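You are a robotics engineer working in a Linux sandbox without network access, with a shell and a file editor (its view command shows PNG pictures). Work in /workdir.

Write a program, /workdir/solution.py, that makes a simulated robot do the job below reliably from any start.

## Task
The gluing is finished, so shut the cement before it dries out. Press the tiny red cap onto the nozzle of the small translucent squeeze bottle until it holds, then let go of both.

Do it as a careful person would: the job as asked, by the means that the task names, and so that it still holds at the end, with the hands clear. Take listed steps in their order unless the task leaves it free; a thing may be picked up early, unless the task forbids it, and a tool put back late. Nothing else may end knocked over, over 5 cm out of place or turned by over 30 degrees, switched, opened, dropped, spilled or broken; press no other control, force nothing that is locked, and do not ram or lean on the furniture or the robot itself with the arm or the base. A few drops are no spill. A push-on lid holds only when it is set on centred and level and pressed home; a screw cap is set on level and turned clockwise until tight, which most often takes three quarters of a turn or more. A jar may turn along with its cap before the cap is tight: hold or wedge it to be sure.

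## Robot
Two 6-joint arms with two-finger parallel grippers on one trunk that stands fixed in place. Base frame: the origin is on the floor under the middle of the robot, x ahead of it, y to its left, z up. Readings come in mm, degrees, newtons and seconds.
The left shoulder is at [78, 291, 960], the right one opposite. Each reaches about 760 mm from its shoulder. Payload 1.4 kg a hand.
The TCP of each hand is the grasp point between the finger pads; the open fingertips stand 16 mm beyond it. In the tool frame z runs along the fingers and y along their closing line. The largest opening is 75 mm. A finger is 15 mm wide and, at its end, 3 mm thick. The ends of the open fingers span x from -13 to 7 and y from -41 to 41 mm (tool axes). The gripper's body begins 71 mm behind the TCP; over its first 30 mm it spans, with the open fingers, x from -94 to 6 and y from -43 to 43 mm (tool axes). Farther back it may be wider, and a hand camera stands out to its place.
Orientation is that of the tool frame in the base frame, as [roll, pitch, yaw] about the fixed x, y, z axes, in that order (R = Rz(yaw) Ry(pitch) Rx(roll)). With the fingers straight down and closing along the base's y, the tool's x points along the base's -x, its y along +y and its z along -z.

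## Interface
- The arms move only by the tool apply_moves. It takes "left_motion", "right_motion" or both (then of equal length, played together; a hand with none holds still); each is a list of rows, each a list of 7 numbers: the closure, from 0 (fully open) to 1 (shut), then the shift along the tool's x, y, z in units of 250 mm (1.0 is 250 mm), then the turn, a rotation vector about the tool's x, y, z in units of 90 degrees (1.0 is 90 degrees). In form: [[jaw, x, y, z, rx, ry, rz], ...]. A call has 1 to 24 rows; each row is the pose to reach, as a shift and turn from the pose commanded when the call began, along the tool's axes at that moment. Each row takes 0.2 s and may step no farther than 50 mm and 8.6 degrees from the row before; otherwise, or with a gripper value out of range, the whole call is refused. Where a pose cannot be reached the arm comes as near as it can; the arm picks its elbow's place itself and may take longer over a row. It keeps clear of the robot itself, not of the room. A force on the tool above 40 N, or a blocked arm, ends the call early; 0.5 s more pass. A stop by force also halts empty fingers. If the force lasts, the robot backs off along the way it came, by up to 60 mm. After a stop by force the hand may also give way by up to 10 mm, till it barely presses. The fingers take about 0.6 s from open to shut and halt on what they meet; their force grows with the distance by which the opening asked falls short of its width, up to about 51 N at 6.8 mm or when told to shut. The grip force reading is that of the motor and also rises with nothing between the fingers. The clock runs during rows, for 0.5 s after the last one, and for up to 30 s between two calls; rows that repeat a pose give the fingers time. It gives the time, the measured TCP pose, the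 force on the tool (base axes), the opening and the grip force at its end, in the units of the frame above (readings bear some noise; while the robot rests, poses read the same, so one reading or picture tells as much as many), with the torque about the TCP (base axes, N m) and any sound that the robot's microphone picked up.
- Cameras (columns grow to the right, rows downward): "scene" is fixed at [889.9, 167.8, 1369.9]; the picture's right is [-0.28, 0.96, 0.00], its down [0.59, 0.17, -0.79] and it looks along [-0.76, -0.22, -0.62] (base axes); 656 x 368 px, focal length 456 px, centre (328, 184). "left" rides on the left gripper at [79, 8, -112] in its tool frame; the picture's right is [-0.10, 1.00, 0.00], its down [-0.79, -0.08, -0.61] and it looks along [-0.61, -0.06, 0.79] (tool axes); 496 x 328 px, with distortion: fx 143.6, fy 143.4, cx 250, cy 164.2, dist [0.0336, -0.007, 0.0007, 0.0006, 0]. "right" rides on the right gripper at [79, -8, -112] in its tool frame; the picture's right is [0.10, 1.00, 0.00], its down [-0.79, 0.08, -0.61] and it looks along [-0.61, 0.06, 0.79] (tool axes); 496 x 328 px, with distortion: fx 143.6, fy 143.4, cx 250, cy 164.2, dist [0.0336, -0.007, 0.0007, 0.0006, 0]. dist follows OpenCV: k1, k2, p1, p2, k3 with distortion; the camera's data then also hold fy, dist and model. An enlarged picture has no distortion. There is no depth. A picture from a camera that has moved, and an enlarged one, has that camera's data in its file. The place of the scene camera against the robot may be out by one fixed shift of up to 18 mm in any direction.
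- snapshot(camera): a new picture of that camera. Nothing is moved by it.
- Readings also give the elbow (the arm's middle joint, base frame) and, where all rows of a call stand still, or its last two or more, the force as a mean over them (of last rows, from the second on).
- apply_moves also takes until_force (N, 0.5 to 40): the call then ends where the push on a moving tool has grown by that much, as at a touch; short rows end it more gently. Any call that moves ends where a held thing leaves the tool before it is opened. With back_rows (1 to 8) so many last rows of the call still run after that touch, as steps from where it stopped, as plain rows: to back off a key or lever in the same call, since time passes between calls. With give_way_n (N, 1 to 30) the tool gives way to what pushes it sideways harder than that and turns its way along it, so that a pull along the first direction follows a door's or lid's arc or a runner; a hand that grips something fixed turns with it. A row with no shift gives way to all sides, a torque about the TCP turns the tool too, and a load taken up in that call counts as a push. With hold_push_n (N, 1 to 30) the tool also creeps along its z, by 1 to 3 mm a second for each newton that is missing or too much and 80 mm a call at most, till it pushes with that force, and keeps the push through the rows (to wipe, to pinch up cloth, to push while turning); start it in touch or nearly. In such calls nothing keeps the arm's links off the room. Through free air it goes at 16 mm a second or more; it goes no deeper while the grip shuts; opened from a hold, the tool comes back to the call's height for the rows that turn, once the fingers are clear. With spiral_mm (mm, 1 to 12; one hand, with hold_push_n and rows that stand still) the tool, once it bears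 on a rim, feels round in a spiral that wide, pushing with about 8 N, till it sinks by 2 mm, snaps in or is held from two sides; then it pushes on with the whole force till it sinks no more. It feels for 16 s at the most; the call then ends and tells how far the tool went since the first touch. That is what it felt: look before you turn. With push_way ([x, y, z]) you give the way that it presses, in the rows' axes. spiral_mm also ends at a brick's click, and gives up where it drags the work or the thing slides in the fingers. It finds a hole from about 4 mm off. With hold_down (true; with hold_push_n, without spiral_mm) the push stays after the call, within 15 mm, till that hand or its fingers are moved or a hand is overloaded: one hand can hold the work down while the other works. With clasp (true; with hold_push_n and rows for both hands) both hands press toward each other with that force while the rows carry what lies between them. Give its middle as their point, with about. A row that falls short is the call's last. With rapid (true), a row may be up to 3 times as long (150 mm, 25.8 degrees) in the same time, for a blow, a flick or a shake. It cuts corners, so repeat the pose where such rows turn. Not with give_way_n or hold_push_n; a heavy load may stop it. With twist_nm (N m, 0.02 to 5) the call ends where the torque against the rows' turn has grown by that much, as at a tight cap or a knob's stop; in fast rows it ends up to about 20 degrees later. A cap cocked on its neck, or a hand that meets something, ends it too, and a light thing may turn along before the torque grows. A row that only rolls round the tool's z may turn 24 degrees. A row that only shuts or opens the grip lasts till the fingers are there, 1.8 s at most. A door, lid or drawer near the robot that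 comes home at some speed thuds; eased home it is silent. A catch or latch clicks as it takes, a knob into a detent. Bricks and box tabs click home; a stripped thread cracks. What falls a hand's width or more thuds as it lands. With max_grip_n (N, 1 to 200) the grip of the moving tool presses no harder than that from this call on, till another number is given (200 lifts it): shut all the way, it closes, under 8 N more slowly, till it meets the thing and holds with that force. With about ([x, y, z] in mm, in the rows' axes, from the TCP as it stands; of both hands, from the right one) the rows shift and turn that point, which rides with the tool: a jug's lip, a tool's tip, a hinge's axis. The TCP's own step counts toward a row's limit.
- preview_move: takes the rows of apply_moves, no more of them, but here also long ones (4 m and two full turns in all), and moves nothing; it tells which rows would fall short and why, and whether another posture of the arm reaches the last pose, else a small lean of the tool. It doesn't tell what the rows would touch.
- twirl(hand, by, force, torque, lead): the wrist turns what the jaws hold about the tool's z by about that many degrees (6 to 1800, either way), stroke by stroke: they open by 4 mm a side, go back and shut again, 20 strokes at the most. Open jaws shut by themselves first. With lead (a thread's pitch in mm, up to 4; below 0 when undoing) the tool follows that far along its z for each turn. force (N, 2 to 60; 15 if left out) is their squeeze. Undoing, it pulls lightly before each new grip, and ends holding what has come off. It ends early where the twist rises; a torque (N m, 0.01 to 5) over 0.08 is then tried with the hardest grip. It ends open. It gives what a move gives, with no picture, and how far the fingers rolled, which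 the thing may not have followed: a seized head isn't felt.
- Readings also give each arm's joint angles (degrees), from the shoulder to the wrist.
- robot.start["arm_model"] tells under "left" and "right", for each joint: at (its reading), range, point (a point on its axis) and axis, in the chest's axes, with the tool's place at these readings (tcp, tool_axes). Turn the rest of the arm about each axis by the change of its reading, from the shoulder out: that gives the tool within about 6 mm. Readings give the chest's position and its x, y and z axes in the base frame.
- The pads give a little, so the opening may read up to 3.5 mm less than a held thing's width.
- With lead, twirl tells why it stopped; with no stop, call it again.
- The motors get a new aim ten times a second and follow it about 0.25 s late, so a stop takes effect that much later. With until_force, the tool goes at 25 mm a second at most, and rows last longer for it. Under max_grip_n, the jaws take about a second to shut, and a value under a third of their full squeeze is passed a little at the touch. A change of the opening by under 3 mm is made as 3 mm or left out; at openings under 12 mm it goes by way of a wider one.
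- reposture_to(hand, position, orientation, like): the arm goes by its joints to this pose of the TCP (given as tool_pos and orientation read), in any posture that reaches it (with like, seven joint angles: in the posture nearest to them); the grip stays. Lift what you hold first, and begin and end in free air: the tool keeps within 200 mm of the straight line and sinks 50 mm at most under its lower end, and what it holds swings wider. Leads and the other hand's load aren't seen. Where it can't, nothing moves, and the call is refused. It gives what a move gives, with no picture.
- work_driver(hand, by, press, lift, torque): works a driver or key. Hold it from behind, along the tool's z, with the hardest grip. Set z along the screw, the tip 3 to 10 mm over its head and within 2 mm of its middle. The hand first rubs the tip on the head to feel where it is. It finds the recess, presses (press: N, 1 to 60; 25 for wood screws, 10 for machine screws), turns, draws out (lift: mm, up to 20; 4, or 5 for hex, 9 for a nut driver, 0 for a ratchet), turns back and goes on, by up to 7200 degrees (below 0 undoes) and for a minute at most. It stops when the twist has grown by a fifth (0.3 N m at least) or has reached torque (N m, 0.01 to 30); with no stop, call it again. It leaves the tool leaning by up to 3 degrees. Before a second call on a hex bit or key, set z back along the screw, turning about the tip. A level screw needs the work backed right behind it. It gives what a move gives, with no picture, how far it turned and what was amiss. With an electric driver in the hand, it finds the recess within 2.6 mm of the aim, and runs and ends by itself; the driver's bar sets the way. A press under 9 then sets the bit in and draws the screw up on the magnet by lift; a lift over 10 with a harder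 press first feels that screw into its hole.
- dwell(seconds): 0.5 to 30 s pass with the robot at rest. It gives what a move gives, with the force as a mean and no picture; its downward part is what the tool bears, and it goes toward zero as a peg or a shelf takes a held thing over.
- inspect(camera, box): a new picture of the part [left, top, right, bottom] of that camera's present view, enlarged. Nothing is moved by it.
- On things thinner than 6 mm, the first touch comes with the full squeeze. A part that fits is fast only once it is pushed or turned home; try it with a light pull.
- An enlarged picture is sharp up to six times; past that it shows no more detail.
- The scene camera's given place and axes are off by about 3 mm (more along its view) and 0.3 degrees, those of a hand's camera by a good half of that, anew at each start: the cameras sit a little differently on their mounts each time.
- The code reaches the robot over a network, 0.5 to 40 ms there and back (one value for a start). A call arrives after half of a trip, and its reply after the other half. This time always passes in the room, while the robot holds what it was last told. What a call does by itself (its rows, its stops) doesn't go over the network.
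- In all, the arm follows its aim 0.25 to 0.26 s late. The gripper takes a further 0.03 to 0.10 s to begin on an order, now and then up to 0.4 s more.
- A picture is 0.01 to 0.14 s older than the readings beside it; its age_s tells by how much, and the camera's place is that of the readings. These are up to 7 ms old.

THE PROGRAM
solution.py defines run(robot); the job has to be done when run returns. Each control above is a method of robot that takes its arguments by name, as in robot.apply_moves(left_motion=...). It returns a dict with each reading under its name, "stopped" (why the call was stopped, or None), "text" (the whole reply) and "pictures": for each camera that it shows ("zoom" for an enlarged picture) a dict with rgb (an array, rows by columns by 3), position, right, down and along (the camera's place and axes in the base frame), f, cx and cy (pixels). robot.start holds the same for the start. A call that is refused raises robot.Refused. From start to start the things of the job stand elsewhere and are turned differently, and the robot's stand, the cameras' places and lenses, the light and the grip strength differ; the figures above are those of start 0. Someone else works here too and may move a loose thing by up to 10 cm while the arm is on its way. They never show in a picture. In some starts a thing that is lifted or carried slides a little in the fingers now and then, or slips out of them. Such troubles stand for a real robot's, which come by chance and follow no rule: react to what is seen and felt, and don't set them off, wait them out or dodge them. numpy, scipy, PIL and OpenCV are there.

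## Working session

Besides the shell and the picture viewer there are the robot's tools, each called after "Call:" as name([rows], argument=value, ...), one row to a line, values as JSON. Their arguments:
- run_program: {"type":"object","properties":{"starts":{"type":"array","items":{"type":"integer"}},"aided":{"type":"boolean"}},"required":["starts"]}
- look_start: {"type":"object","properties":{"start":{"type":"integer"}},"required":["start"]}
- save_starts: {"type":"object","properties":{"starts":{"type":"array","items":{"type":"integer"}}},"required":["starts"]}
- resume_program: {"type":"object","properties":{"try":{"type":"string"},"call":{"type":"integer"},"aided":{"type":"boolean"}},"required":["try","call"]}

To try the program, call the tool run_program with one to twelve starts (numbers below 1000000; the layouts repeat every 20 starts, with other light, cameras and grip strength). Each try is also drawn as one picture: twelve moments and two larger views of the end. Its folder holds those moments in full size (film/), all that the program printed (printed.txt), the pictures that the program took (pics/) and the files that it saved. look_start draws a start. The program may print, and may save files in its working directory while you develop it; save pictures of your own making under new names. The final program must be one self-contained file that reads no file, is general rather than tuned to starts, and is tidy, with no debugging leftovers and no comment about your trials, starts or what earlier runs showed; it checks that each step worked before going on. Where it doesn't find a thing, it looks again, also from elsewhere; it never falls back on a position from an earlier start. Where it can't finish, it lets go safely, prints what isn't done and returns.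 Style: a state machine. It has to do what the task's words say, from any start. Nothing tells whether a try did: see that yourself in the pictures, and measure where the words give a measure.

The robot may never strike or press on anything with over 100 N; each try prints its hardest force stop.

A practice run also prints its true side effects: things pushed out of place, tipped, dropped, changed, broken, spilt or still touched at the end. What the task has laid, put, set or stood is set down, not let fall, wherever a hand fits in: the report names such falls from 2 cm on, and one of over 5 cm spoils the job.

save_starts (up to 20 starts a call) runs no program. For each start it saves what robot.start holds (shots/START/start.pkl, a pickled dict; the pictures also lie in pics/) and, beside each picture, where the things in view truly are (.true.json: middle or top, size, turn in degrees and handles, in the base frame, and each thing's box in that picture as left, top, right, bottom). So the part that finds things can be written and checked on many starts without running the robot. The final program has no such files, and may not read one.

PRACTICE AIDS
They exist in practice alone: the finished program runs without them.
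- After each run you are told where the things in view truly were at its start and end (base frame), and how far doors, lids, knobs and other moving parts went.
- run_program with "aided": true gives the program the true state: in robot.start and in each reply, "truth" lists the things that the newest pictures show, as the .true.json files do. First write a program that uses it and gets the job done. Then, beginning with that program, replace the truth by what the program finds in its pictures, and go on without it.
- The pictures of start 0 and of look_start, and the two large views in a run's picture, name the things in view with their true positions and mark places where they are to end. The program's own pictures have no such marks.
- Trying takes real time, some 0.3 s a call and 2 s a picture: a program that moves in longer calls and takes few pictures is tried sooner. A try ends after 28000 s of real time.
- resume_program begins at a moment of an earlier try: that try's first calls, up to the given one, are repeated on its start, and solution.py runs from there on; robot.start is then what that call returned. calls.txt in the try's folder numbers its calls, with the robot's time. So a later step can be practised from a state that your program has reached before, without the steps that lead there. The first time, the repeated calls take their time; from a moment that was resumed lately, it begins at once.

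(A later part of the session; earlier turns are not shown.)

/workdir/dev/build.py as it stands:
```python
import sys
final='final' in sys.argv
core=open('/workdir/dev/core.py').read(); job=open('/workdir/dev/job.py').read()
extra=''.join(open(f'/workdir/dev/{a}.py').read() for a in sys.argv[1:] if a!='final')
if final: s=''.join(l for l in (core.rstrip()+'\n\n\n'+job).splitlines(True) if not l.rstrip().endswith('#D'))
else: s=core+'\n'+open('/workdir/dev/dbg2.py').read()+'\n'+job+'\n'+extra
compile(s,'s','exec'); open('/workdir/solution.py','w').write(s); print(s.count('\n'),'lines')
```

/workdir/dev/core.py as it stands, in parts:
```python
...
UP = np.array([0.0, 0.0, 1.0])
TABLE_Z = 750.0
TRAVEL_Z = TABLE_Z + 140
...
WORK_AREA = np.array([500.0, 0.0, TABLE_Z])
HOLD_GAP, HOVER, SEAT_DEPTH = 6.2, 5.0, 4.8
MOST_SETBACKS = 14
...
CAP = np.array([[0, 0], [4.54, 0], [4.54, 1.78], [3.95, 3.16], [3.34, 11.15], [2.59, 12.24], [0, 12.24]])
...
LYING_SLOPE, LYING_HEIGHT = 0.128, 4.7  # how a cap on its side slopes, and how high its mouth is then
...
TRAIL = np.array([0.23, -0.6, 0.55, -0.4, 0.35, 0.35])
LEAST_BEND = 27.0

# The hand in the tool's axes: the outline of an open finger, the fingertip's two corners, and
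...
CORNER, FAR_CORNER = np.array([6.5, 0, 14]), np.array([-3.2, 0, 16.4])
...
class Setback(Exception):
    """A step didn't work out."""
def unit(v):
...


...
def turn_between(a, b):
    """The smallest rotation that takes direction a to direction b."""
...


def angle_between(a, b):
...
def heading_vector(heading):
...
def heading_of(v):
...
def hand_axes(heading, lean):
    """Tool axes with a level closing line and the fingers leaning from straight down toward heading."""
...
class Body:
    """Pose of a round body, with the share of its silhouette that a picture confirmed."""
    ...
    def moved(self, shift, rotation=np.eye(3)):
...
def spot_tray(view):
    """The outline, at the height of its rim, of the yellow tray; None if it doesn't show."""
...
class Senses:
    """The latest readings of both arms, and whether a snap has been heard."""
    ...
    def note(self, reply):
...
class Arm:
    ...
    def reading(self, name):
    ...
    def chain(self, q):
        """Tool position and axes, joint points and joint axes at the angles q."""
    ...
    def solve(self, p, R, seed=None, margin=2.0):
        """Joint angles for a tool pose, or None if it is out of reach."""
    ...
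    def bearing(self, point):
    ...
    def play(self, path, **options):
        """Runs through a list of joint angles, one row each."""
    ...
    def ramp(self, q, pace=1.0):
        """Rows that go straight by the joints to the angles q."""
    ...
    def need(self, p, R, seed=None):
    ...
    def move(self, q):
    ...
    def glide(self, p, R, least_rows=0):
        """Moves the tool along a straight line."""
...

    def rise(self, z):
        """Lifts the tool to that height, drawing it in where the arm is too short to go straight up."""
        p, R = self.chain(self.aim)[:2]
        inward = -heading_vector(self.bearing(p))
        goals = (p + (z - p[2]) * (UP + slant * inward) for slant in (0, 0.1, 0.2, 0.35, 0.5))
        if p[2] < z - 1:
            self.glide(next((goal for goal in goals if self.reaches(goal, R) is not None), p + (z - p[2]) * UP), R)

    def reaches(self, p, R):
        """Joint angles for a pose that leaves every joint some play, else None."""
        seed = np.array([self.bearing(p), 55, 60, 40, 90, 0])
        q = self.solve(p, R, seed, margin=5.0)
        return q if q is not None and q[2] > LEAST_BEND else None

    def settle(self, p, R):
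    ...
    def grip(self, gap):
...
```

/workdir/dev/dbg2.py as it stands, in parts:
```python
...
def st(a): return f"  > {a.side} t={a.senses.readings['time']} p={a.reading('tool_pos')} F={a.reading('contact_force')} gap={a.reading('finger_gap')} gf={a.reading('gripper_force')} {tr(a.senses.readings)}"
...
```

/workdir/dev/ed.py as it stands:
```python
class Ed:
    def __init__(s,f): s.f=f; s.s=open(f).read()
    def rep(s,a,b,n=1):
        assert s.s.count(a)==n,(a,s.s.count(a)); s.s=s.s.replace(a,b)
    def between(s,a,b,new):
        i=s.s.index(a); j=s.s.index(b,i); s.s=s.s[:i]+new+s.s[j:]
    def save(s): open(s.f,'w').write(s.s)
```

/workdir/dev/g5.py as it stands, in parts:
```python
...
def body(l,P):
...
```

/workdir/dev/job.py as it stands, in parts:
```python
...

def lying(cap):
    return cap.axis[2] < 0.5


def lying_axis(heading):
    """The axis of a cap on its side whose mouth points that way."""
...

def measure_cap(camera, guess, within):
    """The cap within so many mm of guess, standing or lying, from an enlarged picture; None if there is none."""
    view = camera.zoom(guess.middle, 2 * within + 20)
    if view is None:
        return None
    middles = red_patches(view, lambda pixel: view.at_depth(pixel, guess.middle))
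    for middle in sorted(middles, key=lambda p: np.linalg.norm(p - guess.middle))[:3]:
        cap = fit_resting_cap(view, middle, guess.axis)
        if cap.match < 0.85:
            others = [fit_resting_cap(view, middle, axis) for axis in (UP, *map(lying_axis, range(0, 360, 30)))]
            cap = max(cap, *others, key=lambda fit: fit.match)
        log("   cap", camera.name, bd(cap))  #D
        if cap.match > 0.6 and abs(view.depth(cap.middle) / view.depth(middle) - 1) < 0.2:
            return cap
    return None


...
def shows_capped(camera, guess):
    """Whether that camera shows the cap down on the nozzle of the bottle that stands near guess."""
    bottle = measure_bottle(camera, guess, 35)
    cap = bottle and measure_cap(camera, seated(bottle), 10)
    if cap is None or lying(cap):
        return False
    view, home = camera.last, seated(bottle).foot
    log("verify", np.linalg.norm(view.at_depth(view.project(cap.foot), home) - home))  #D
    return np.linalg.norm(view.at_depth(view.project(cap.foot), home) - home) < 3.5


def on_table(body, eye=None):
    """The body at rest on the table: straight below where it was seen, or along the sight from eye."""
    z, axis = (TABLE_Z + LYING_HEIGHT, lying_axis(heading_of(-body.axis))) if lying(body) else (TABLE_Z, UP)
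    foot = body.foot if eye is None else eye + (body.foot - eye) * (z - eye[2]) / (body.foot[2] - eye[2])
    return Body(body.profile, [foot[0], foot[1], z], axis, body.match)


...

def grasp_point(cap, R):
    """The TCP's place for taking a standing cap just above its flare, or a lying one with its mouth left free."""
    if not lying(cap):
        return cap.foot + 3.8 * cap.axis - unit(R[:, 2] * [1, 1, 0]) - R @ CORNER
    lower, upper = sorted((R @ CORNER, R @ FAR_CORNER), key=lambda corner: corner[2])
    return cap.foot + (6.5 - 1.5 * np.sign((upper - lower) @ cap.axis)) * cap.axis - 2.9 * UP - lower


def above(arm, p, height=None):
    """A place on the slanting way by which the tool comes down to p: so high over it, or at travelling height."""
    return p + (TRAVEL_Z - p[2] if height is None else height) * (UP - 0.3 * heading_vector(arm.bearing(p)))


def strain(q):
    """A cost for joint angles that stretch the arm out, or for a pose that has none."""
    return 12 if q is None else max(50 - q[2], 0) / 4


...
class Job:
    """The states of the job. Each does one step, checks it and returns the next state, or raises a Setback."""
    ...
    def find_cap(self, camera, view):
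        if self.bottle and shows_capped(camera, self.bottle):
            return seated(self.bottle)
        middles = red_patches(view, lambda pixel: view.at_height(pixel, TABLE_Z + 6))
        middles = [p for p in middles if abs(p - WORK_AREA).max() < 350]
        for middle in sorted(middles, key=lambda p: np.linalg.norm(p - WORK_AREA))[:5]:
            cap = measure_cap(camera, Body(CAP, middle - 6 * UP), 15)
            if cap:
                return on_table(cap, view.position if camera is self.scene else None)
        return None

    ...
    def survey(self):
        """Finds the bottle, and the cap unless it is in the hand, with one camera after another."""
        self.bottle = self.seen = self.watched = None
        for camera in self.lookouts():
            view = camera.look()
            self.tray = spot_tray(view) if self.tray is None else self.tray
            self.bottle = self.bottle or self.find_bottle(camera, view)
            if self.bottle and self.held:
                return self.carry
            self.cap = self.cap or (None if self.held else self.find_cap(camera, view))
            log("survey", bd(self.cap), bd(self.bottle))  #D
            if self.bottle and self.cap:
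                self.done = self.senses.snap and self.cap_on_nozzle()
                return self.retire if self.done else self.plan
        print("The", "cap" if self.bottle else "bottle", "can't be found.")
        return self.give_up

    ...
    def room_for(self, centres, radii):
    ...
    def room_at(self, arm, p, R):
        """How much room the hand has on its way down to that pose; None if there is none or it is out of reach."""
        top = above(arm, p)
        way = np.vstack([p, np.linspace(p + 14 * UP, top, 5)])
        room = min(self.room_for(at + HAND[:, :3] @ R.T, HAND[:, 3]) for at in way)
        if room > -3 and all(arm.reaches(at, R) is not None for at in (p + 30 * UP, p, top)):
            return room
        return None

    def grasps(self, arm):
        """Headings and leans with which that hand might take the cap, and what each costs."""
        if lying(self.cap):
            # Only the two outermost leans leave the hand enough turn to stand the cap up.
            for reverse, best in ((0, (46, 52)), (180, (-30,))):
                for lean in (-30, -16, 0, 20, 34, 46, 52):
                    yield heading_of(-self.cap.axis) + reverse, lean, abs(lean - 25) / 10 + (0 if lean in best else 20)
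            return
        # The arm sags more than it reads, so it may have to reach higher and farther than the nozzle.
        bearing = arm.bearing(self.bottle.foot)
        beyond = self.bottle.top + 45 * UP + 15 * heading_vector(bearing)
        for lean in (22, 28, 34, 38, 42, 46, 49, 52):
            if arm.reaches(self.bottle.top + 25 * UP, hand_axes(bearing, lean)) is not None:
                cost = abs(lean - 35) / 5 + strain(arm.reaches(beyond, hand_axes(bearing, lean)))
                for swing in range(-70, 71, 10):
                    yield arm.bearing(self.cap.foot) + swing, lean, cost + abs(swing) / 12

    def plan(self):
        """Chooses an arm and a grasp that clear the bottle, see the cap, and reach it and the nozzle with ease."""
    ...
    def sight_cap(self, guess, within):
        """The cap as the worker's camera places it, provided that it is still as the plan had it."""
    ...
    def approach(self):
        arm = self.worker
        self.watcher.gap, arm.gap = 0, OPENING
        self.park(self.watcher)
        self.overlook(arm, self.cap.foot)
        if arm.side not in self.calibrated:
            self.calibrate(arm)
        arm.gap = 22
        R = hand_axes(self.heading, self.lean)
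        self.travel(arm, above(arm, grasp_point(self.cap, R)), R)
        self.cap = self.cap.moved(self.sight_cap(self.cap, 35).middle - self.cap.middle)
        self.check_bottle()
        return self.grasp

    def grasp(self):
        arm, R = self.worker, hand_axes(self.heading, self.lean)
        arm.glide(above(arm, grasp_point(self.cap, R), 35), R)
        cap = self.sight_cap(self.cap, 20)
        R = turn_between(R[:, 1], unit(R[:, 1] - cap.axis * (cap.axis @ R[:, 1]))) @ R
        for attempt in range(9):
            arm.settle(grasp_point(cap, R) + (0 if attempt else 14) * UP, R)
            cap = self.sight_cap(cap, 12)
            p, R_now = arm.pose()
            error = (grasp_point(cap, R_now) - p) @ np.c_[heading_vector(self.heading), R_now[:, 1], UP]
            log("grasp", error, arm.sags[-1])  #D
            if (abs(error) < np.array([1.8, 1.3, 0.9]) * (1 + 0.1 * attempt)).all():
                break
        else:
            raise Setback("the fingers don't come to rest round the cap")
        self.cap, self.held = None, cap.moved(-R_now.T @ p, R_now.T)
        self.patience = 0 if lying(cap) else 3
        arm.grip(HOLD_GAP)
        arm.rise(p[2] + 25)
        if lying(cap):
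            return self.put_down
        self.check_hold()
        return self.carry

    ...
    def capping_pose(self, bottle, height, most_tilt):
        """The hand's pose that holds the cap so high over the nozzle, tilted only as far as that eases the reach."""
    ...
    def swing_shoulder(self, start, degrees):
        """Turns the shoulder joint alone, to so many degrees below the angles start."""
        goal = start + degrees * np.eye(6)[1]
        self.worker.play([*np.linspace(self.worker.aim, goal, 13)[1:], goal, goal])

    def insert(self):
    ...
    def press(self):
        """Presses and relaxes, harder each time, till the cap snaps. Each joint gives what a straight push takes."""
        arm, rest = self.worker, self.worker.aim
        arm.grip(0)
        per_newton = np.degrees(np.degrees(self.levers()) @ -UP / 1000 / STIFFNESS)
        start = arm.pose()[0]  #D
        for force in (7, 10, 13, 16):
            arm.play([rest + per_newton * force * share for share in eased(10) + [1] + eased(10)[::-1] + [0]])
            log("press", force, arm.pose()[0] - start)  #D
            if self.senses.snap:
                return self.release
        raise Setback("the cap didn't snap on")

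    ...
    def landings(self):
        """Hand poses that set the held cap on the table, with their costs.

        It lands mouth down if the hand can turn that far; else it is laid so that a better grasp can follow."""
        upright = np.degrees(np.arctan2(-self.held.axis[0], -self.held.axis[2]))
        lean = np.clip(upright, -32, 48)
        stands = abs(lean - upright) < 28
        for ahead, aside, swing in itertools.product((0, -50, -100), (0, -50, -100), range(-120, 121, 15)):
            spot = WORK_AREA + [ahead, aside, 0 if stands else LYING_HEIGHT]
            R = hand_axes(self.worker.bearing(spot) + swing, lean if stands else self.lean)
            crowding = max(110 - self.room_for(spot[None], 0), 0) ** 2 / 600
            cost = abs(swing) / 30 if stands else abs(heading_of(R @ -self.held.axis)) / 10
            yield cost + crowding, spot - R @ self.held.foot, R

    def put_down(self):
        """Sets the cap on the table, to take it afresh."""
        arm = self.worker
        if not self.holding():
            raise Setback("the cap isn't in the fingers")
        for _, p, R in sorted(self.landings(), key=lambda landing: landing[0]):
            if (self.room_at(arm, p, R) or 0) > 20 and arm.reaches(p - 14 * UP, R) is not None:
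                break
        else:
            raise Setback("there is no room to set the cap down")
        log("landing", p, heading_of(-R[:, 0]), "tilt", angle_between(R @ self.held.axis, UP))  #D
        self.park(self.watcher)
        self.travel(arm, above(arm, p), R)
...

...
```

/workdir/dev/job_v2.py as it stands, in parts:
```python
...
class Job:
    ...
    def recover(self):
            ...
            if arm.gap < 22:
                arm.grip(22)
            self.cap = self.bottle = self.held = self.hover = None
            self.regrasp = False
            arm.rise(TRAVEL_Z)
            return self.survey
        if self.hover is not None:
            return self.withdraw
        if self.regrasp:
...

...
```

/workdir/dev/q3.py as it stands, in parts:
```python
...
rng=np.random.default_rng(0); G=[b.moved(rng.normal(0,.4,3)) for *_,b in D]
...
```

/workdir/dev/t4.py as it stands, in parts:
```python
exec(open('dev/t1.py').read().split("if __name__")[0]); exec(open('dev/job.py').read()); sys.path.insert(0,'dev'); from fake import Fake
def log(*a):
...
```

```bash
cd /workdir && python3 - <<'E'
import sys; sys.path.insert(0,'dev')
from ed import Ed
c=Ed('dev/core.py')
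c.rep("HOLD_GAP, HOVER, SEAT_DEPTH = 6.2,","HOLD_GAP, HOVER, SEAT_DEPTH = 5.2,")
c.between("    def rise(self, z):","    def reaches(self",'''    def rise(self, z):
        """Lifts the tool to that height: straight up, drawn in as far as it takes, or else by the shoulder alone."""
        p, R = self.chain(self.aim)[:2]
        if p[2] > z - 1:
            return
        for slant in (0, 0.1, 0.2, 0.35, 0.5):
            goal = p + (z - p[2]) * (UP - slant * heading_vector(self.bearing(p)))
            if self.reaches(goal, R) is not None and all(self.solve(at, R) is not None for at in np.linspace(p, goal, 8)):
                self.glide(goal, R)
                return
        lifts = [self.aim - degrees * SHOULDER for degrees in range(1, 45)]
        self.move(next((q for q in lifts if self.chain(q)[0][2] > z), lifts[-1]))

''')
c.rep("LEAST_BEND = 27.0\n","SHOULDER = np.eye(6)[1]\nLEAST_BEND = 27.0\n")
c.save()
j=Ed('dev/job.py')
j.rep("start + degrees * np.eye(6)[1]","start + degrees * SHOULDER")
j.rep("""        arm, rest = self.worker, self.worker.aim
        arm.grip(0)
""","""        arm, rest = self.worker, self.worker.aim
""")
j.rep('''def lying(cap):
    return cap.axis[2] < 0.5
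''','''def standing(body):
    return body.axis[2] > 0.5


def lying(body):
    return abs(body.axis[2]) <= 0.5
''')
j.rep('''def measure_cap(camera, guess, within):
    """The cap within so many mm of guess, standing or lying, from an enlarged picture; None if there is none."""''',
'''def measure_cap(camera, guess, within, least_match=0.6):
    """The cap within so many mm of guess, however it rests, from an enlarged picture; None if there is none."""''')
j.rep("for axis in (UP, *map(lying_axis, range(0, 360, 30)))]","for axis in (UP, -UP, *map(lying_axis, range(0, 360, 30)))]")
j.rep("if cap.match > 0.6 and abs(","if cap.match > least_match and abs(")
j.rep("if cap is None or lying(cap):","if cap is None or not standing(cap):")
j.rep('''    z, axis = (TABLE_Z + LYING_HEIGHT, lying_axis(heading_of(-body.axis))) if lying(body) else (TABLE_Z, UP)
''','''    z, axis = (TABLE_Z, UP) if standing(body) else (TABLE_Z + CAP[-1, 1], -UP)
    if lying(body):
        z, axis = TABLE_Z + LYING_HEIGHT, lying_axis(heading_of(-body.axis))
''')
j.between('def grasp_point(cap, R):','def strain(q)','''def grasp_point(cap, R):
    """The TCP's place for taking a standing cap just above its flare, or a fallen one with its mouth left free."""
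    if standing(cap):
        return cap.foot + 3.8 * cap.axis - unit(R[:, 2] * [1, 1, 0]) - R @ CORNER
    lower, upper = sorted((R @ CORNER, R @ FAR_CORNER), key=lambda corner: corner[2])
    return cap.foot + 6.5 * cap.axis - 1.5 * unit((upper - lower) * [1, 1, 0]) - 2.9 * UP - lower


def above(arm, p):
    """The place at travelling height from which the tool slants down to p."""
    return p + (TRAVEL_Z - p[2]) * (UP - 0.3 * heading_vector(arm.bearing(p)))


''')
j.rep("cap = measure_cap(camera, Body(CAP, middle - 6 * UP), 15)","cap = measure_cap(camera, Body(CAP, middle - 6 * UP), 15, least_match=0.8)")
j.rep("self.tray = spot_tray(view) if self.tray is None else self.tray","self.tray = spot_tray(view) if camera is self.scene else self.tray")
j.rep("way = np.vstack([p, np.linspace(p + 14 * UP, top, 5)])","way = np.vstack([p, p + 15 * UP, np.linspace(p + 30 * UP, top, 4)])")
j.between("        if lying(self.cap):\n            # Only","        # The arm sags",'''        if not standing(self.cap):
            # Only the outermost leans leave the hand enough turn to right the cap. Other grasps lay it better.
            if lying(self.cap):
                ways = {0: (46, 52), 180: (-30,), 90: (), 270: ()}
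            else:
                ways = dict.fromkeys(range(0, 360, 20), (46, 52, -30))
            for (way, best), lean in itertools.product(ways.items(), (-30, -16, 0, 20, 34, 46, 52)):
                yield heading_of(-self.cap.axis) + way, lean, abs(lean - 25) / 10 + (0 if lean in best else 20 if best else 25)
            return
''')
j.rep('''        arm.gap = 22
        R = hand_axes(self.heading, self.lean)
''','''        R = hand_axes(self.heading, self.lean)
''')
j.rep('''        arm.glide(above(arm, grasp_point(self.cap, R), 35), R)
        cap = self.sight_cap(self.cap, 20)
        R = turn_between(R[:, 1], unit(R[:, 1] - cap.axis * (cap.axis @ R[:, 1]))) @ R
''','''        arm.grip(22)
        arm.glide(grasp_point(self.cap, R) + 32 * UP, R)
        cap = self.sight_cap(self.cap, 20)
        by_ends = abs(cap.axis @ R[:, 1]) > 0.7
        if not by_ends:
            R = turn_between(R[:, 1], unit(R[:, 1] - cap.axis * (cap.axis @ R[:, 1]))) @ R
''')
j.rep("np.array([1.8, 1.3, 0.9]) *","np.array([1.8, 1.3, 0.9 if standing(cap) else 1.4]) *")
j.rep('''        self.patience = 0 if lying(cap) else 3
        arm.grip(HOLD_GAP)
        arm.rise(p[2] + 25)
        if lying(cap):
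''','''        self.patience = 3 if standing(cap) else 0
        arm.grip(HOLD_GAP + 5 * by_ends)
        arm.rise(p[2] + 25)
        if not standing(cap):
''')
j.between('''        upright = np.degrees(np.arctan2''','''    def put_down''','''        upright = np.clip(np.degrees(np.arctan2(-self.held.axis[0], -self.held.axis[2])), -32, 48)
        for lean in (upright, self.lean):
            tilt = angle_between(hand_axes(0, lean) @ self.held.axis, UP)
            if tilt < 28 or 70 < tilt < 125:
                break
        for ahead, aside, swing in itertools.product((0, -50, -100), (0, -50, -100), range(-120, 121, 15)):
            spot = WORK_AREA + [ahead, aside, 0 if tilt < 28 else LYING_HEIGHT]
            R = hand_axes(self.worker.bearing(spot) + swing, lean)
            crowding = max(110 - self.room_for(spot[None], 0), 0) ** 2 / 600
            cost = abs(swing) / 30 if tilt < 28 else abs(heading_of(R @ -self.held.axis)) / 10
            yield cost + crowding, spot - R @ self.held.foot, R

''')
j.save()
E
cat > dev/x10.py <<'E'
_carry=Job.carry
def carry(self):
    if not hasattr(self,'dropped'):
        self.dropped=True
        a=self.worker; rng=np.random.default_rng(int(a.robot.start['right_tool_pos'][0]*10+a.robot.start['left_joint angles'][0]*1000)%9973)
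        p,R=self.capping_pose(self.bottle,25,12)
        a.rise(TRAVEL_Z)
        q=a.need(p+(TRAVEL_Z+10-p[2])*(UP-0.5*heading_vector(a.bearing(p))),R)
        path=a.ramp(q); k=int(rng.integers(1,len(path)//2+1))
        a.play(path[:k]); a.gap=22; a.play(path[k:k+8]); log('DROPPED',st(a))
        raise Setback('test drop')
    return _carry(self)
Job.carry=carry
E
python3 dev/build.py x10 && python3 dev/t4.py | head -22 | cut -c1-120
```

```text
1285 lines
0 [337.  43.] [573. -49.] [ 0.2   0.   26.07 34.  ] tray None [469. 346. 760.]
1 [409. -22.] [573. -49.] [ 0.2   0.   26.08 34.  ] tray None [469. 346. 760.]
2 [475.   2.] [585.93 -51.06] [ 0.2   0.   25.33 34.  ] tray None [469. 346. 760.]
3 [556.  19.] [608. -14.] [ 9.4   0.   77.57 52.  ] tray None [504. 381. 760.]
4 [342.  26.] [536.48 -12.41] [ 0.2   0.   31.12 34.  ] tray None [433. 381. 760.]
5 [368.  53.] [ 579.41 -124.44] [ 0.2   0.   18.68 34.  ] tray None [469. 275. 760.]
6 [414. -19.] [537. -85.] [ 0.2   0.   24.26 34.  ] tray None [433. 310. 760.]
7 [419.  18.] [570.9   14.03] [ 0.2   0.   31.57 34.  ] tray None None
8 [639.  30.] [643. -49.] [ 7.72  0.   23.29 52.  ] tray None None
9 [613. 101.] [608. -85.] [  4.81   1.   -35.09  49.  ] tray None [504. 310. 760.]
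10 [363.  30.] [608. -85.] [ 0.2   0.   21.43 34.  ] tray None [504. 310. 760.]
11 [384.  -9.] [537. -85.] [ 0.2   0.   24.27 34.  ] tray None [433. 311. 760.]
12 [466.   8.] [ 573. -120.] [ 0.2   0.   19.35 34.  ] tray None [469. 275. 760.]
13 [ 513. -103.] [ 573. -120.] [ 6.27  0.    9.3  22.  ] tray None [469. 275. 760.]
14 [512.  -7.] [537. -85.] [ 1.08  0.   24.28 38.  ] tray None [433. 311. 760.]
15 [ 530. -102.] [608. -85.] [ 4.87  0.   31.44 34.  ] tray None [504. 310. 760.]
16 [523. -14.] [537. -85.] [ 2.03  0.   34.27 38.  ] tray None [433. 311. 760.]
17 [423.  38.] [565.12  27.42] [ 0.2   0.   32.96 34.  ] tray None [469. 417. 760.]
18 [320. 127.] [541.52 -16.25] [ 0.2   0.   30.52 34.  ] tray None [433. 381. 760.]Traceback (most recent call last):
  File "/workdir/dev/t4.py", line 8, in <module>
    v=load(f'shots/{s}/pics/000_scene'); c=min(red_patches(v,lambda px:v.at_height(px,756)),key=lambda p:np.linalg.norm(p-WORK_AREA))[:2]
                                           ~~~^^^^^^^^^^^^^^^^^^^^^^^^^^^^^^^^^^^^^^^^^^^^^^^^^^^^^^^^^^^^^^^^^^^^^^^^^^^^^^^^^^^^^^^
ValueError: min() iterable argument is empty
```

```bash
cd /workdir && python3 - <<'E'
import sys; sys.path.insert(0,'dev')
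from ed import Ed
j=Ed('dev/job.py')
j.between('''        for lean in (upright, self.lean):''','''            crowding''','''        least_tilt, tilt = (angle_between(hand_axes(0, lean) @ self.held.axis, UP) for lean in (upright, self.lean))
        stands = least_tilt < 28
        for ahead, aside, swing in itertools.product((0, -50, -100), (0, -50, -100), range(-120, 121, 15)):
            spot = WORK_AREA + [ahead, aside, 0 if stands else LYING_HEIGHT]
            R = hand_axes(self.worker.bearing(spot) + swing, upright if stands or tilt > 125 else self.lean)
''')
j.rep("if tilt < 28 else abs(heading_of","if stands else abs(heading_of")
j.save()
E
python3 dev/build.py x10
```

```text
1283 lines
```

Call:
run_program(starts=[300,301,303,304,305,306,307,310,311,314,315,317], aided=true)

```text
start 300: the program ran to its end; ended at 130 s after 91 calls; force stops 0; side effects: none; picture: runs/043_start300/film.png
truly, at the start (base frame, mm): squeeze bottle of plastic cement middle [337.0, 43.0, 791.0], turned 175.0 degrees; square yellow-rimmed tray middle [469.0, 346.0, 760.0], turned -42.0 degrees
truly, at the end (base frame, mm): squeeze bottle of plastic cement middle [338.0, 44.0, 791.0], turned 175.0 degrees; red cap of the cement bottle middle [338.0, 44.0, 834.0], turned -23.0 degrees; square yellow-rimmed tray middle [469.0, 346.0, 760.0], turned -42.0 degrees
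Setback in carry: test drop.
The cap is pressed onto the bottle.

start 301: the program ran to its end; ended at 119 s after 81 calls; force stops 0; side effects: none; picture: runs/043_start301/film.png
truly, at the start (base frame, mm): squeeze bottle of plastic cement middle [409.0, -22.0, 791.0], turned 127.0 degrees; red cap of the cement bottle middle [573.0, -49.0, 756.0], turned -45.0 degrees; square yellow-rimmed tray middle [469.0, 346.0, 760.0], turned -42.0 degrees
truly, at the end (base frame, mm): squeeze bottle of plastic cement middle [409.0, -21.0, 791.0], turned 127.0 degrees; square yellow-rimmed tray middle [469.0, 346.0, 760.0], turned -42.0 degrees; red cap of the cement bottle middle [409.0, -21.0, 834.0], turned -36.0 degrees
truly, parts that move: thumb key of the lighter slides from 0 (shut) to 5 (open) mm: -0 at the start, -0 to -0 on the way, -0 at the end
Setback in carry: test drop.
The cap is pressed onto the bottle.

start 303: the program ran to its end; ended at 139 s after 89 calls; force stops 0; side effects: none; picture: runs/043_start303/film.png
truly, at the start (base frame, mm): squeeze bottle of plastic cement middle [556.0, 18.0, 791.0], turned 150.0 degrees; red cap of the cement bottle middle [608.0, -14.0, 756.0], turned -45.0 degrees; square yellow-rimmed tray middle [504.0, 381.0, 760.0], turned -42.0 degrees
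truly, at the end (base frame, mm): squeeze bottle of plastic cement middle [557.0, 19.0, 791.0], turned 151.0 degrees; square yellow-rimmed tray middle [504.0, 381.0, 760.0], turned -42.0 degrees; red cap of the cement bottle middle [557.0, 19.0, 834.0], turned -96.0 degrees
Setback in carry: test drop.
The cap is pressed onto the bottle.

start 304: the program ran to its end; ended at 182 s after 115 calls; force stops 0; side effects: none; picture: runs/043_start304/film.png
truly, at the start (base frame, mm): squeeze bottle of plastic cement middle [342.0, 25.0, 791.0], turned -171.0 degrees; red cap of the cement bottle middle [537.0, -14.0, 756.0], turned -45.0 degrees; square yellow-rimmed tray middle [433.0, 381.0, 760.0], turned -42.0 degrees
truly, at the end (base frame, mm): squeeze bottle of plastic cement middle [343.0, 26.0, 791.0], turned -171.0 degrees; square yellow-rimmed tray middle [433.0, 381.0, 760.0], turned -42.0 degrees; red cap of the cement bottle middle [343.0, 26.0, 834.0], turned -128.0 degrees
Setback in carry: test drop.
The cap is pressed onto the bottle.

start 305: the program ran to its end; ended at 132 s after 93 calls; force stops 0; side effects: none; picture: runs/043_start305/film.png
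truly, at the start (base frame, mm): squeeze bottle of plastic cement middle [368.0, 53.0, 791.0], turned -22.0 degrees; sponge middle [339.0, 622.0, 769.0]; lid middle [548.0, 654.0, 996.0], turned -45.0 degrees; red cap of the cement bottle middle [573.0, -120.0, 756.0], turned -45.0 degrees; square yellow-rimmed tray middle [469.0, 275.0, 760.0], turned -42.0 degrees; drinking bottle middle [548.0, 654.0, 879.0], turned -45.0 degrees; empty clear cup middle [473.0, 729.0, 800.0], turned -45.0 degrees; cap of the light blue marker pen middle [626.0, 584.0, 857.0], turned -45.0 degrees; mobile phone middle [612.0, 429.0, 754.0], turned 23.0 degrees; light blue marker pen middle [626.0, 584.0, 810.0], turned -45.0 degrees; cap of the black marker pen middle [663.0, 582.0, 857.0], turned -45.0 degrees; navy pen basket middle [643.0, 580.0, 800.0], turned -45.0 degrees; lid middle [693.0, 487.0, 866.0], turned -35.0 degrees
truly, at the end (base frame, mm): squeeze bottle of plastic cement middle [369.0, 54.0, 791.0], turned -22.0 degrees; red cap of the cement bottle middle [369.0, 54.0, 834.0], turned -22.0 degrees; square yellow-rimmed tray middle [469.0, 275.0, 760.0], turned -42.0 degrees; sponge middle [339.0, 622.0, 769.0]; mobile phone middle [612.0, 429.0, 754.0], turned 23.0 degrees
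Setback in carry: test drop.
The cap is pressed onto the bottle.

start 306: the program ran to its end; ended at 172 s after 112 calls; force stops 0; side effects: none; picture: runs/043_start306/film.png
truly, at the start (base frame, mm): squeeze bottle of plastic cement middle [414.0, -19.0, 791.0], turned -83.0 degrees; square yellow-rimmed tray middle [433.0, 311.0, 760.0], turned -42.0 degrees; red cap of the cement bottle middle [537.0, -85.0, 756.0], turned -45.0 degrees
truly, at the end (base frame, mm): squeeze bottle of plastic cement middle [414.0, -19.0, 791.0], turned -83.0 degrees; square yellow-rimmed tray middle [433.0, 311.0, 760.0], turned -42.0 degrees; red cap of the cement bottle middle [414.0, -19.0, 834.0], turned -147.0 degrees; sponge middle [304.0, 658.0, 769.0]; mobile phone middle [577.0, 464.0, 754.0], turned 23.0 degrees
Setback in carry: test drop.
The cap is pressed onto the bottle.

start 307: the program ran to its end; ended at 133 s after 90 calls; force stops 0; side effects: none; picture: runs/043_start307/film.png
truly, at the start (base frame, mm): squeeze bottle of plastic cement middle [419.0, 18.0, 791.0], turned 110.0 degrees; red cap of the cement bottle middle [573.0, 21.0, 756.0], turned -45.0 degrees; square yellow-rimmed tray middle [469.0, 416.0, 760.0], turned -42.0 degrees
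truly, at the end (base frame, mm): squeeze bottle of plastic cement middle [420.0, 18.0, 791.0], turned 110.0 degrees; square yellow-rimmed tray middle [469.0, 416.0, 760.0], turned -42.0 degrees; red cap of the cement bottle middle [420.0, 18.0, 834.0], turned -39.0 degrees
truly, parts that move: thumb key of the lighter slides from 0 (shut) to 5 (open) mm: -0 at the start, -0 to -0 on the way, -0 at the end
Setback in carry: test drop.
The cap is pressed onto the bottle.

start 310: the program ran to its end; ended at 128 s after 84 calls; force stops 0; side effects: none; picture: runs/043_start310/film.png
truly, at the start (base frame, mm): squeeze bottle of plastic cement middle [363.0, 31.0, 791.0], turned -114.0 degrees; red cap of the cement bottle middle [608.0, -85.0, 756.0], turned -45.0 degrees; square yellow-rimmed tray middle [504.0, 311.0, 760.0], turned -42.0 degrees
truly, at the end (base frame, mm): squeeze bottle of plastic cement middle [363.0, 31.0, 791.0], turned -114.0 degrees; red cap of the cement bottle middle [363.0, 31.0, 834.0], turned -19.0 degrees; square yellow-rimmed tray middle [504.0, 311.0, 760.0], turned -42.0 degrees; sponge middle [375.0, 658.0, 769.0]
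Setback in carry: test drop.
The cap is pressed onto the bottle.

start 311: the program ran to its end; ended at 181 s after 115 calls; force stops 0; side effects: none; picture: runs/043_start311/film.png
truly, at the start (base frame, mm): squeeze bottle of plastic cement middle [384.0, -9.0, 791.0], turned 61.0 degrees; red cap of the cement bottle middle [537.0, -85.0, 756.0], turned -45.0 degrees; square yellow-rimmed tray middle [433.0, 310.0, 760.0], turned -42.0 degrees
truly, at the end (base frame, mm): squeeze bottle of plastic cement middle [385.0, -8.0, 791.0], turned 61.0 degrees; square yellow-rimmed tray middle [433.0, 310.0, 760.0], turned -42.0 degrees; red cap of the cement bottle middle [385.0, -8.0, 834.0], turned 136.0 degrees; sponge middle [304.0, 658.0, 769.0]; mobile phone middle [577.0, 464.0, 754.0], turned 23.0 degrees
Setback in carry: test drop.
The cap is pressed onto the bottle.

start 314: the program ran to its end; ended at 140 s after 92 calls; force stops 0; side effects: none; picture: runs/043_start314/film.png
truly, at the start (base frame, mm): squeeze bottle of plastic cement middle [512.0, -7.0, 791.0], turned -169.0 degrees; square yellow-rimmed tray middle [433.0, 311.0, 760.0], turned -42.0 degrees; red cap of the cement bottle middle [537.0, -85.0, 756.0], turned -45.0 degrees
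truly, at the end (base frame, mm): squeeze bottle of plastic cement middle [512.0, -8.0, 791.0], turned -169.0 degrees; square yellow-rimmed tray middle [433.0, 311.0, 760.0], turned -42.0 degrees; red cap of the cement bottle middle [512.0, -8.0, 834.0], turned -103.0 degrees; sponge middle [304.0, 658.0, 769.0]; mobile phone middle [577.0, 464.0, 754.0], turned 23.0 degrees
truly, parts that move: thumb key of the lighter slides from 0 (shut) to 5 (open) mm: -0 at the start, -0 to -0 on the way, -0 at the end
Setback in carry: test drop.
The cap is pressed onto the bottle.

start 315: the program ran to its end; ended at 172 s after 110 calls; force stops 0; side effects: none; picture: runs/043_start315/film.png
truly, at the start (base frame, mm): squeeze bottle of plastic cement middle [530.0, -102.0, 791.0], turned 80.0 degrees; square yellow-rimmed tray middle [504.0, 311.0, 760.0], turned -42.0 degrees
truly, at the end (base frame, mm): squeeze bottle of plastic cement middle [531.0, -101.0, 791.0], turned 80.0 degrees; square yellow-rimmed tray middle [504.0, 311.0, 760.0], turned -42.0 degrees; red cap of the cement bottle middle [531.0, -101.0, 834.0], turned -135.0 degrees; sponge middle [375.0, 658.0, 769.0]
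Setback in carry: test drop.
The cap is pressed onto the bottle.

start 317: the program ran to its end; ended at 128 s after 90 calls; force stops 0; side effects: none; picture: runs/043_start317/film.png
truly, at the start (base frame, mm): squeeze bottle of plastic cement middle [423.0, 38.0, 791.0], turned -136.0 degrees; square yellow-rimmed tray middle [469.0, 416.0, 760.0], turned -42.0 degrees; red cap of the cement bottle middle [573.0, 21.0, 756.0], turned -45.0 degrees
truly, at the end (base frame, mm): squeeze bottle of plastic cement middle [423.0, 39.0, 791.0], turned -136.0 degrees; square yellow-rimmed tray middle [469.0, 416.0, 760.0], turned -42.0 degrees; red cap of the cement bottle middle [423.0, 39.0, 834.0], turned -36.0 degrees
truly, parts that move: thumb key of the lighter slides from 0 (shut) to 5 (open) mm: -0 at the start, -0 to -0 on the way, -0 at the end
Setback in carry: test drop.
The cap is pressed onto the bottle.
```

```bash
cd /workdir; for d in runs/043_start*; do echo "${d#runs/043_} $(grep DROPPED $d/log.txt | sed 's/.*p=\(\[[^]]*\]\).*red/\1 red/; s/  */ /g') $(grep "^plan" $d/log.txt | tail -n +2 | sed 's/  */ /g' | tr '\n' ' ') $(grep -c "^grasp" $d/log.txt)"; done; for d in runs/043_start*; do echo $(grep -o "gap=[0-9.]* gf=[0-9.]*" $d/log.txt | awk -F'[= ]' '$2>3 && $2<14' | sed 's/gap=//; s/ gf=/\//; s/\.[0-9]$//' | uniq | tr '\n' ' ' | cut -c1-150); done
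```

```text
start300 [369.8 25.7 899.8] red[530.0, -22.0, 756.0]t0 plan [ 1.4 0. 29.97 42. ]  9
start301 [388. -37.4 897.6] red[482.0, -31.0, 756.0]t0 plan [ 2.92 0. 32.83 22. ]  4
start303 [564.3 -3.9 886.7] red[594.0, -17.0, 756.0]t0 plan [16.56 0. 77.13 52. ]  5
start304 [373.4 14.9 900.4] red[472.0, 47.0, 754.0]t96 plan [ 4.1 1. -52.46 46. ] plan [ 1.4 0. 37. 42. ]  9
start305 [343.8 38.5 895.2] red[472.0, -23.0, 756.0]t0 plan [ 1.4 0. 34.09 42. ]  4
start306 [399.9 -44. 896.8] red[415.0, -107.0, 754.0]t96 plan [ 2.1 0. 39.2 46. ] plan [ 2.6 0. 21.85 22. ]  7
start307 [508.3 30.2 896.7] red[569.0, 17.0, 756.0]t0 plan [ 1.4 0. 33.21 42. ]  6
start310 [429. 6. 901.9] red[578.0, -62.0, 756.0]t0 plan [ 1.4 0. 23.88 42. ]  5
start311 [378.2 -15.3 897.6] red[520.0, -59.0, 754.0]t96 plan [ 4.1 1. -72.16 46. ] plan [ 1.4 0. 25.46 42. ]  6
start314 [488.2 -4.8 892. ] red[513.0, -43.0, 756.0]t0 plan [12.2 0. 91.11 49. ]  7
start315 [536.6 -98.1 895.7] red[591.0, -64.0, 754.0]t96 plan [ 4.7 1. -71.31 52. ] plan [ 1.4 0. 42.38 42. ]  6
start317 [438.2 35.4 895.3] red[520.0, 27.0, 756.0]t0 plan [ 1.4 0. 35.65 28. ]  7
7.4/14 7.4/15 7.4/14 6.6/42 6.6/43 6.6/42 6.6/43 6.6/42
6.6/44 6.6/43 6.6/44 6.6/45 6.4/43 6.4/44 6.4/43
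6.5/49 6.8/11 6.5/10 6.5/11 6.5/12 6.5/11
7.3/16 7.3/17 7.3/16 7.7/46 7.7/45 7.7/46 7.0/10 7.0/11 7.0/10
7.1/45 7.1/46 6.8/45 6.8/44 6.8/43 6.5/42 6.5/43 6.5/42 6.5/43 6.5/42
7.0/47 7.0/46 7.0/47 7.0/46 7.0/43 7.0/44 7.0/43 7.0/44 7.0/43 7.0/44 7.0/43 7.0/44 7.0/43 7.0/44
6.3/49 6.3/50 6.3/49 6.9/47 6.9/46 6.6/46
6.8/42 6.5/41 7.4/8 7.4/10 6.8/39 6.5/39 6.5/38 6.5/39
6.8/11 7.0/44 7.0/45 7.0/44 7.0/45 6.5/47 6.5/46
6.8/47 6.5/46 6.5/45 7.2/15 7.2/16 7.2/18 7.2/17 7.2/18 7.2/17
6.8/15 6.8/14 6.4/47 6.4/46 6.4/47 6.8/11 6.8/10 6.8/11
6.8/44 6.8/45 6.8/44 6.8/45 6.8/44 6.8/45 6.8/44
```

```bash
cd /workdir && cat > dev/x9.py <<'E'
def run(robot):
    job=Job(robot); job.survey(); job.plan(); job.approach(); a=job.worker
    def rd(): return f"{a.reading('gripper_force'):.0f}"
    class Stop(Exception): pass
    grip=a.grip
    def g2(gap):
        if gap<10: raise Stop
        grip(gap)
    a.grip=g2
    try: job.grasp()
    except Stop: pass
    def rows(*gs,**k): a.senses.note(robot.apply_moves(**{a.side+'_motion':[[1-g/75,0,0,0,0,0,0] for g in gs]},**k))
    res={}
    for rep in range(5):
        for name,calls in dict(A=[(22,22),(5.2,5.2)],B=[(14,14),(5.2,5.2)],C=[(14,),(10,),(5.2,5.2)],D=[(22,),(18,14,10,5.2,5.2)],E=[(22,),(5.2,)],F=[(14,),(5.2,)]).items():
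            for c in calls: rows(*c)
            res.setdefault(name,[]).append(rd())
    log('RES',' | '.join(k+' '+' '.join(v) for k,v in res.items())); rows(30); a.gap=30; a.rise(900)
E
python3 dev/build.py x9
```

```text
1288 lines
```

Call:
run_program(starts=[300,301,310], aided=false)

```text
start 300: the program ran to its end; ended at 102 s after 87 calls; force stops 0; side effects: none; picture: runs/044_start300/film.png
truly, at the start (base frame, mm): squeeze bottle of plastic cement middle [337.0, 43.0, 791.0], turned 175.0 degrees; square yellow-rimmed tray middle [469.0, 346.0, 760.0], turned -42.0 degrees
truly, at the end (base frame, mm): squeeze bottle of plastic cement middle [337.0, 43.0, 791.0], turned 175.0 degrees; red cap of the cement bottle middle [574.0, -50.0, 756.0], turned -48.0 degrees; plain-headed moulding middle [688.0, 90.0, 754.0], turned -20.0 degrees; clear cement dish middle [762.0, 66.0, 753.0], turned -45.0 degrees; square yellow-rimmed tray middle [469.0, 346.0, 760.0], turned -42.0 degrees; black-headed moulding middle [851.0, -145.0, 754.0], turned -115.0 degrees; gas lighter middle [897.0, 113.0, 755.0], turned 157.0 degrees

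start 301: the program ran to its end; ended at 103 s after 89 calls; force stops 0; side effects: none; picture: runs/044_start301/film.png
truly, at the start (base frame, mm): squeeze bottle of plastic cement middle [409.0, -22.0, 791.0], turned 127.0 degrees; red cap of the cement bottle middle [573.0, -49.0, 756.0], turned -45.0 degrees; square yellow-rimmed tray middle [469.0, 346.0, 760.0], turned -42.0 degrees
truly, at the end (base frame, mm): squeeze bottle of plastic cement middle [409.0, -22.0, 791.0], turned 127.0 degrees; red cap of the cement bottle middle [577.0, -48.0, 756.0], turned -44.0 degrees; plain-headed moulding middle [688.0, 90.0, 754.0], turned -20.0 degrees; clear cement dish middle [762.0, 66.0, 753.0], turned -45.0 degrees; square yellow-rimmed tray middle [469.0, 346.0, 760.0], turned -42.0 degrees; black-headed moulding middle [851.0, -145.0, 754.0], turned -115.0 degrees; gas lighter middle [897.0, 113.0, 755.0], turned 157.0 degrees

start 310: the program ran to its end; ended at 105 s after 89 calls; force stops 0; side effects: none; picture: runs/044_start310/film.png
truly, at the start (base frame, mm): squeeze bottle of plastic cement middle [363.0, 31.0, 791.0], turned -114.0 degrees; red cap of the cement bottle middle [608.0, -85.0, 756.0], turned -45.0 degrees; square yellow-rimmed tray middle [504.0, 311.0, 760.0], turned -42.0 degrees
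truly, at the end (base frame, mm): squeeze bottle of plastic cement middle [363.0, 31.0, 791.0], turned -114.0 degrees; red cap of the cement bottle middle [615.0, -83.0, 756.0], turned -51.0 degrees; plain-headed moulding middle [723.0, 55.0, 754.0], turned -20.0 degrees; clear cement dish middle [797.0, 31.0, 753.0], turned -45.0 degrees; black-headed moulding middle [887.0, -180.0, 754.0], turned -115.0 degrees; square yellow-rimmed tray middle [504.0, 311.0, 760.0], turned -42.0 degrees; gas lighter middle [932.0, 78.0, 755.0], turned 157.0 degrees; sponge middle [375.0, 658.0, 769.0]
```

```bash
cd /workdir && grep -h "^RES" runs/044_*/log.txt
```

```text
RES A 14 14 43 41 14 | B 14 14 41 39 15 | C 14 14 43 12 15 | D 14 41 40 14 15 | E 15 42 41 14 15 | F 14 41 41 15 15
RES A 42 45 9 9 9 | B 44 9 9 10 10 | C 44 9 10 9 10 | D 45 8 9 10 10 | E 46 9 9 10 9 | F 46 10 10 10 10
RES A 40 42 8 43 8 | B 40 38 8 11 6 | C 42 8 11 11 9 | D 11 7 8 42 8 | E 41 8 9 12 8 | F 12 7 8 8 8
```

```bash
cd /workdir
cat > dev/x11.py <<'E'
import types
def run(robot, _run=run):
    seed=int(robot.start['right_tool_pos'][0]*10+robot.start['left_joint angles'][0]*1000+robot.start['pictures']['scene']['rgb'].sum())%99991
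    rng=np.random.default_rng(seed)
    x=[t for t in robot.start['truth'] if 'squeeze' in t['name']][0]['centre'][0]
    mode=MODES[min(MODES,key=lambda k:abs(k-x))]
    def shift(): return heading_vector(rng.uniform(0,360))*rng.uniform(50,100)
    done=[]
    def once(name,f,after=False):
        orig=getattr(Job,name)
        def wrapped(self):
            if done: return orig(self)
            done.append(1)
            if after:
                r=orig(self); f(self); return r
            f(self); return orig(self)
        wrapped.__name__=name; setattr(Job,name,wrapped)
    def cap(self):
        d=shift(); d[0]=-abs(d[0]); self.cap=self.cap.moved(d); print('cap belief',d.round())
    def bot(self):
        d=shift(); d[0]=-abs(d[0]) if x>500 else d[0]; self.bottle=self.bottle.moved(d); print('bottle belief',d.round())
    def late(self):
        d=shift(); d[0]=-abs(d[0]) if x>500 else d[0]; print('late',d.round()); self.bottle=self.bottle.moved(d); self.seen=self.seen.moved(d)
        self.worker.rise(TRAVEL_Z); self.worker.glide(*self.capping_pose(self.seen,26,12))
        if mode=='align': self.watched=self.watched.moved(d)
    if mode=='cap': once('plan',cap)
    if mode=='bottle': once('plan',bot)
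    if mode=='carry': once('carry',bot)
    if mode=='watch': once('watch',late)
    if mode=='align': once('align',late)
    if mode=='deaf':
        def note(self,reply): self.readings=reply; return reply
        Senses.note=note
    if mode=='giveup':
        def watch(self): raise Setback('test')
        Job.watch=watch; globals()['MOST_SETBACKS']=2
    print(mode); _run(robot)
MODES={337:'cap',409:'bottle',556:'cap',342:'carry',368:'watch',414:'align',639:'carry',363:'deaf',384:'giveup',513:'bottle',530:'deaf',423:'watch'}
E
python3 dev/build.py x11
```

```text
1308 lines
```

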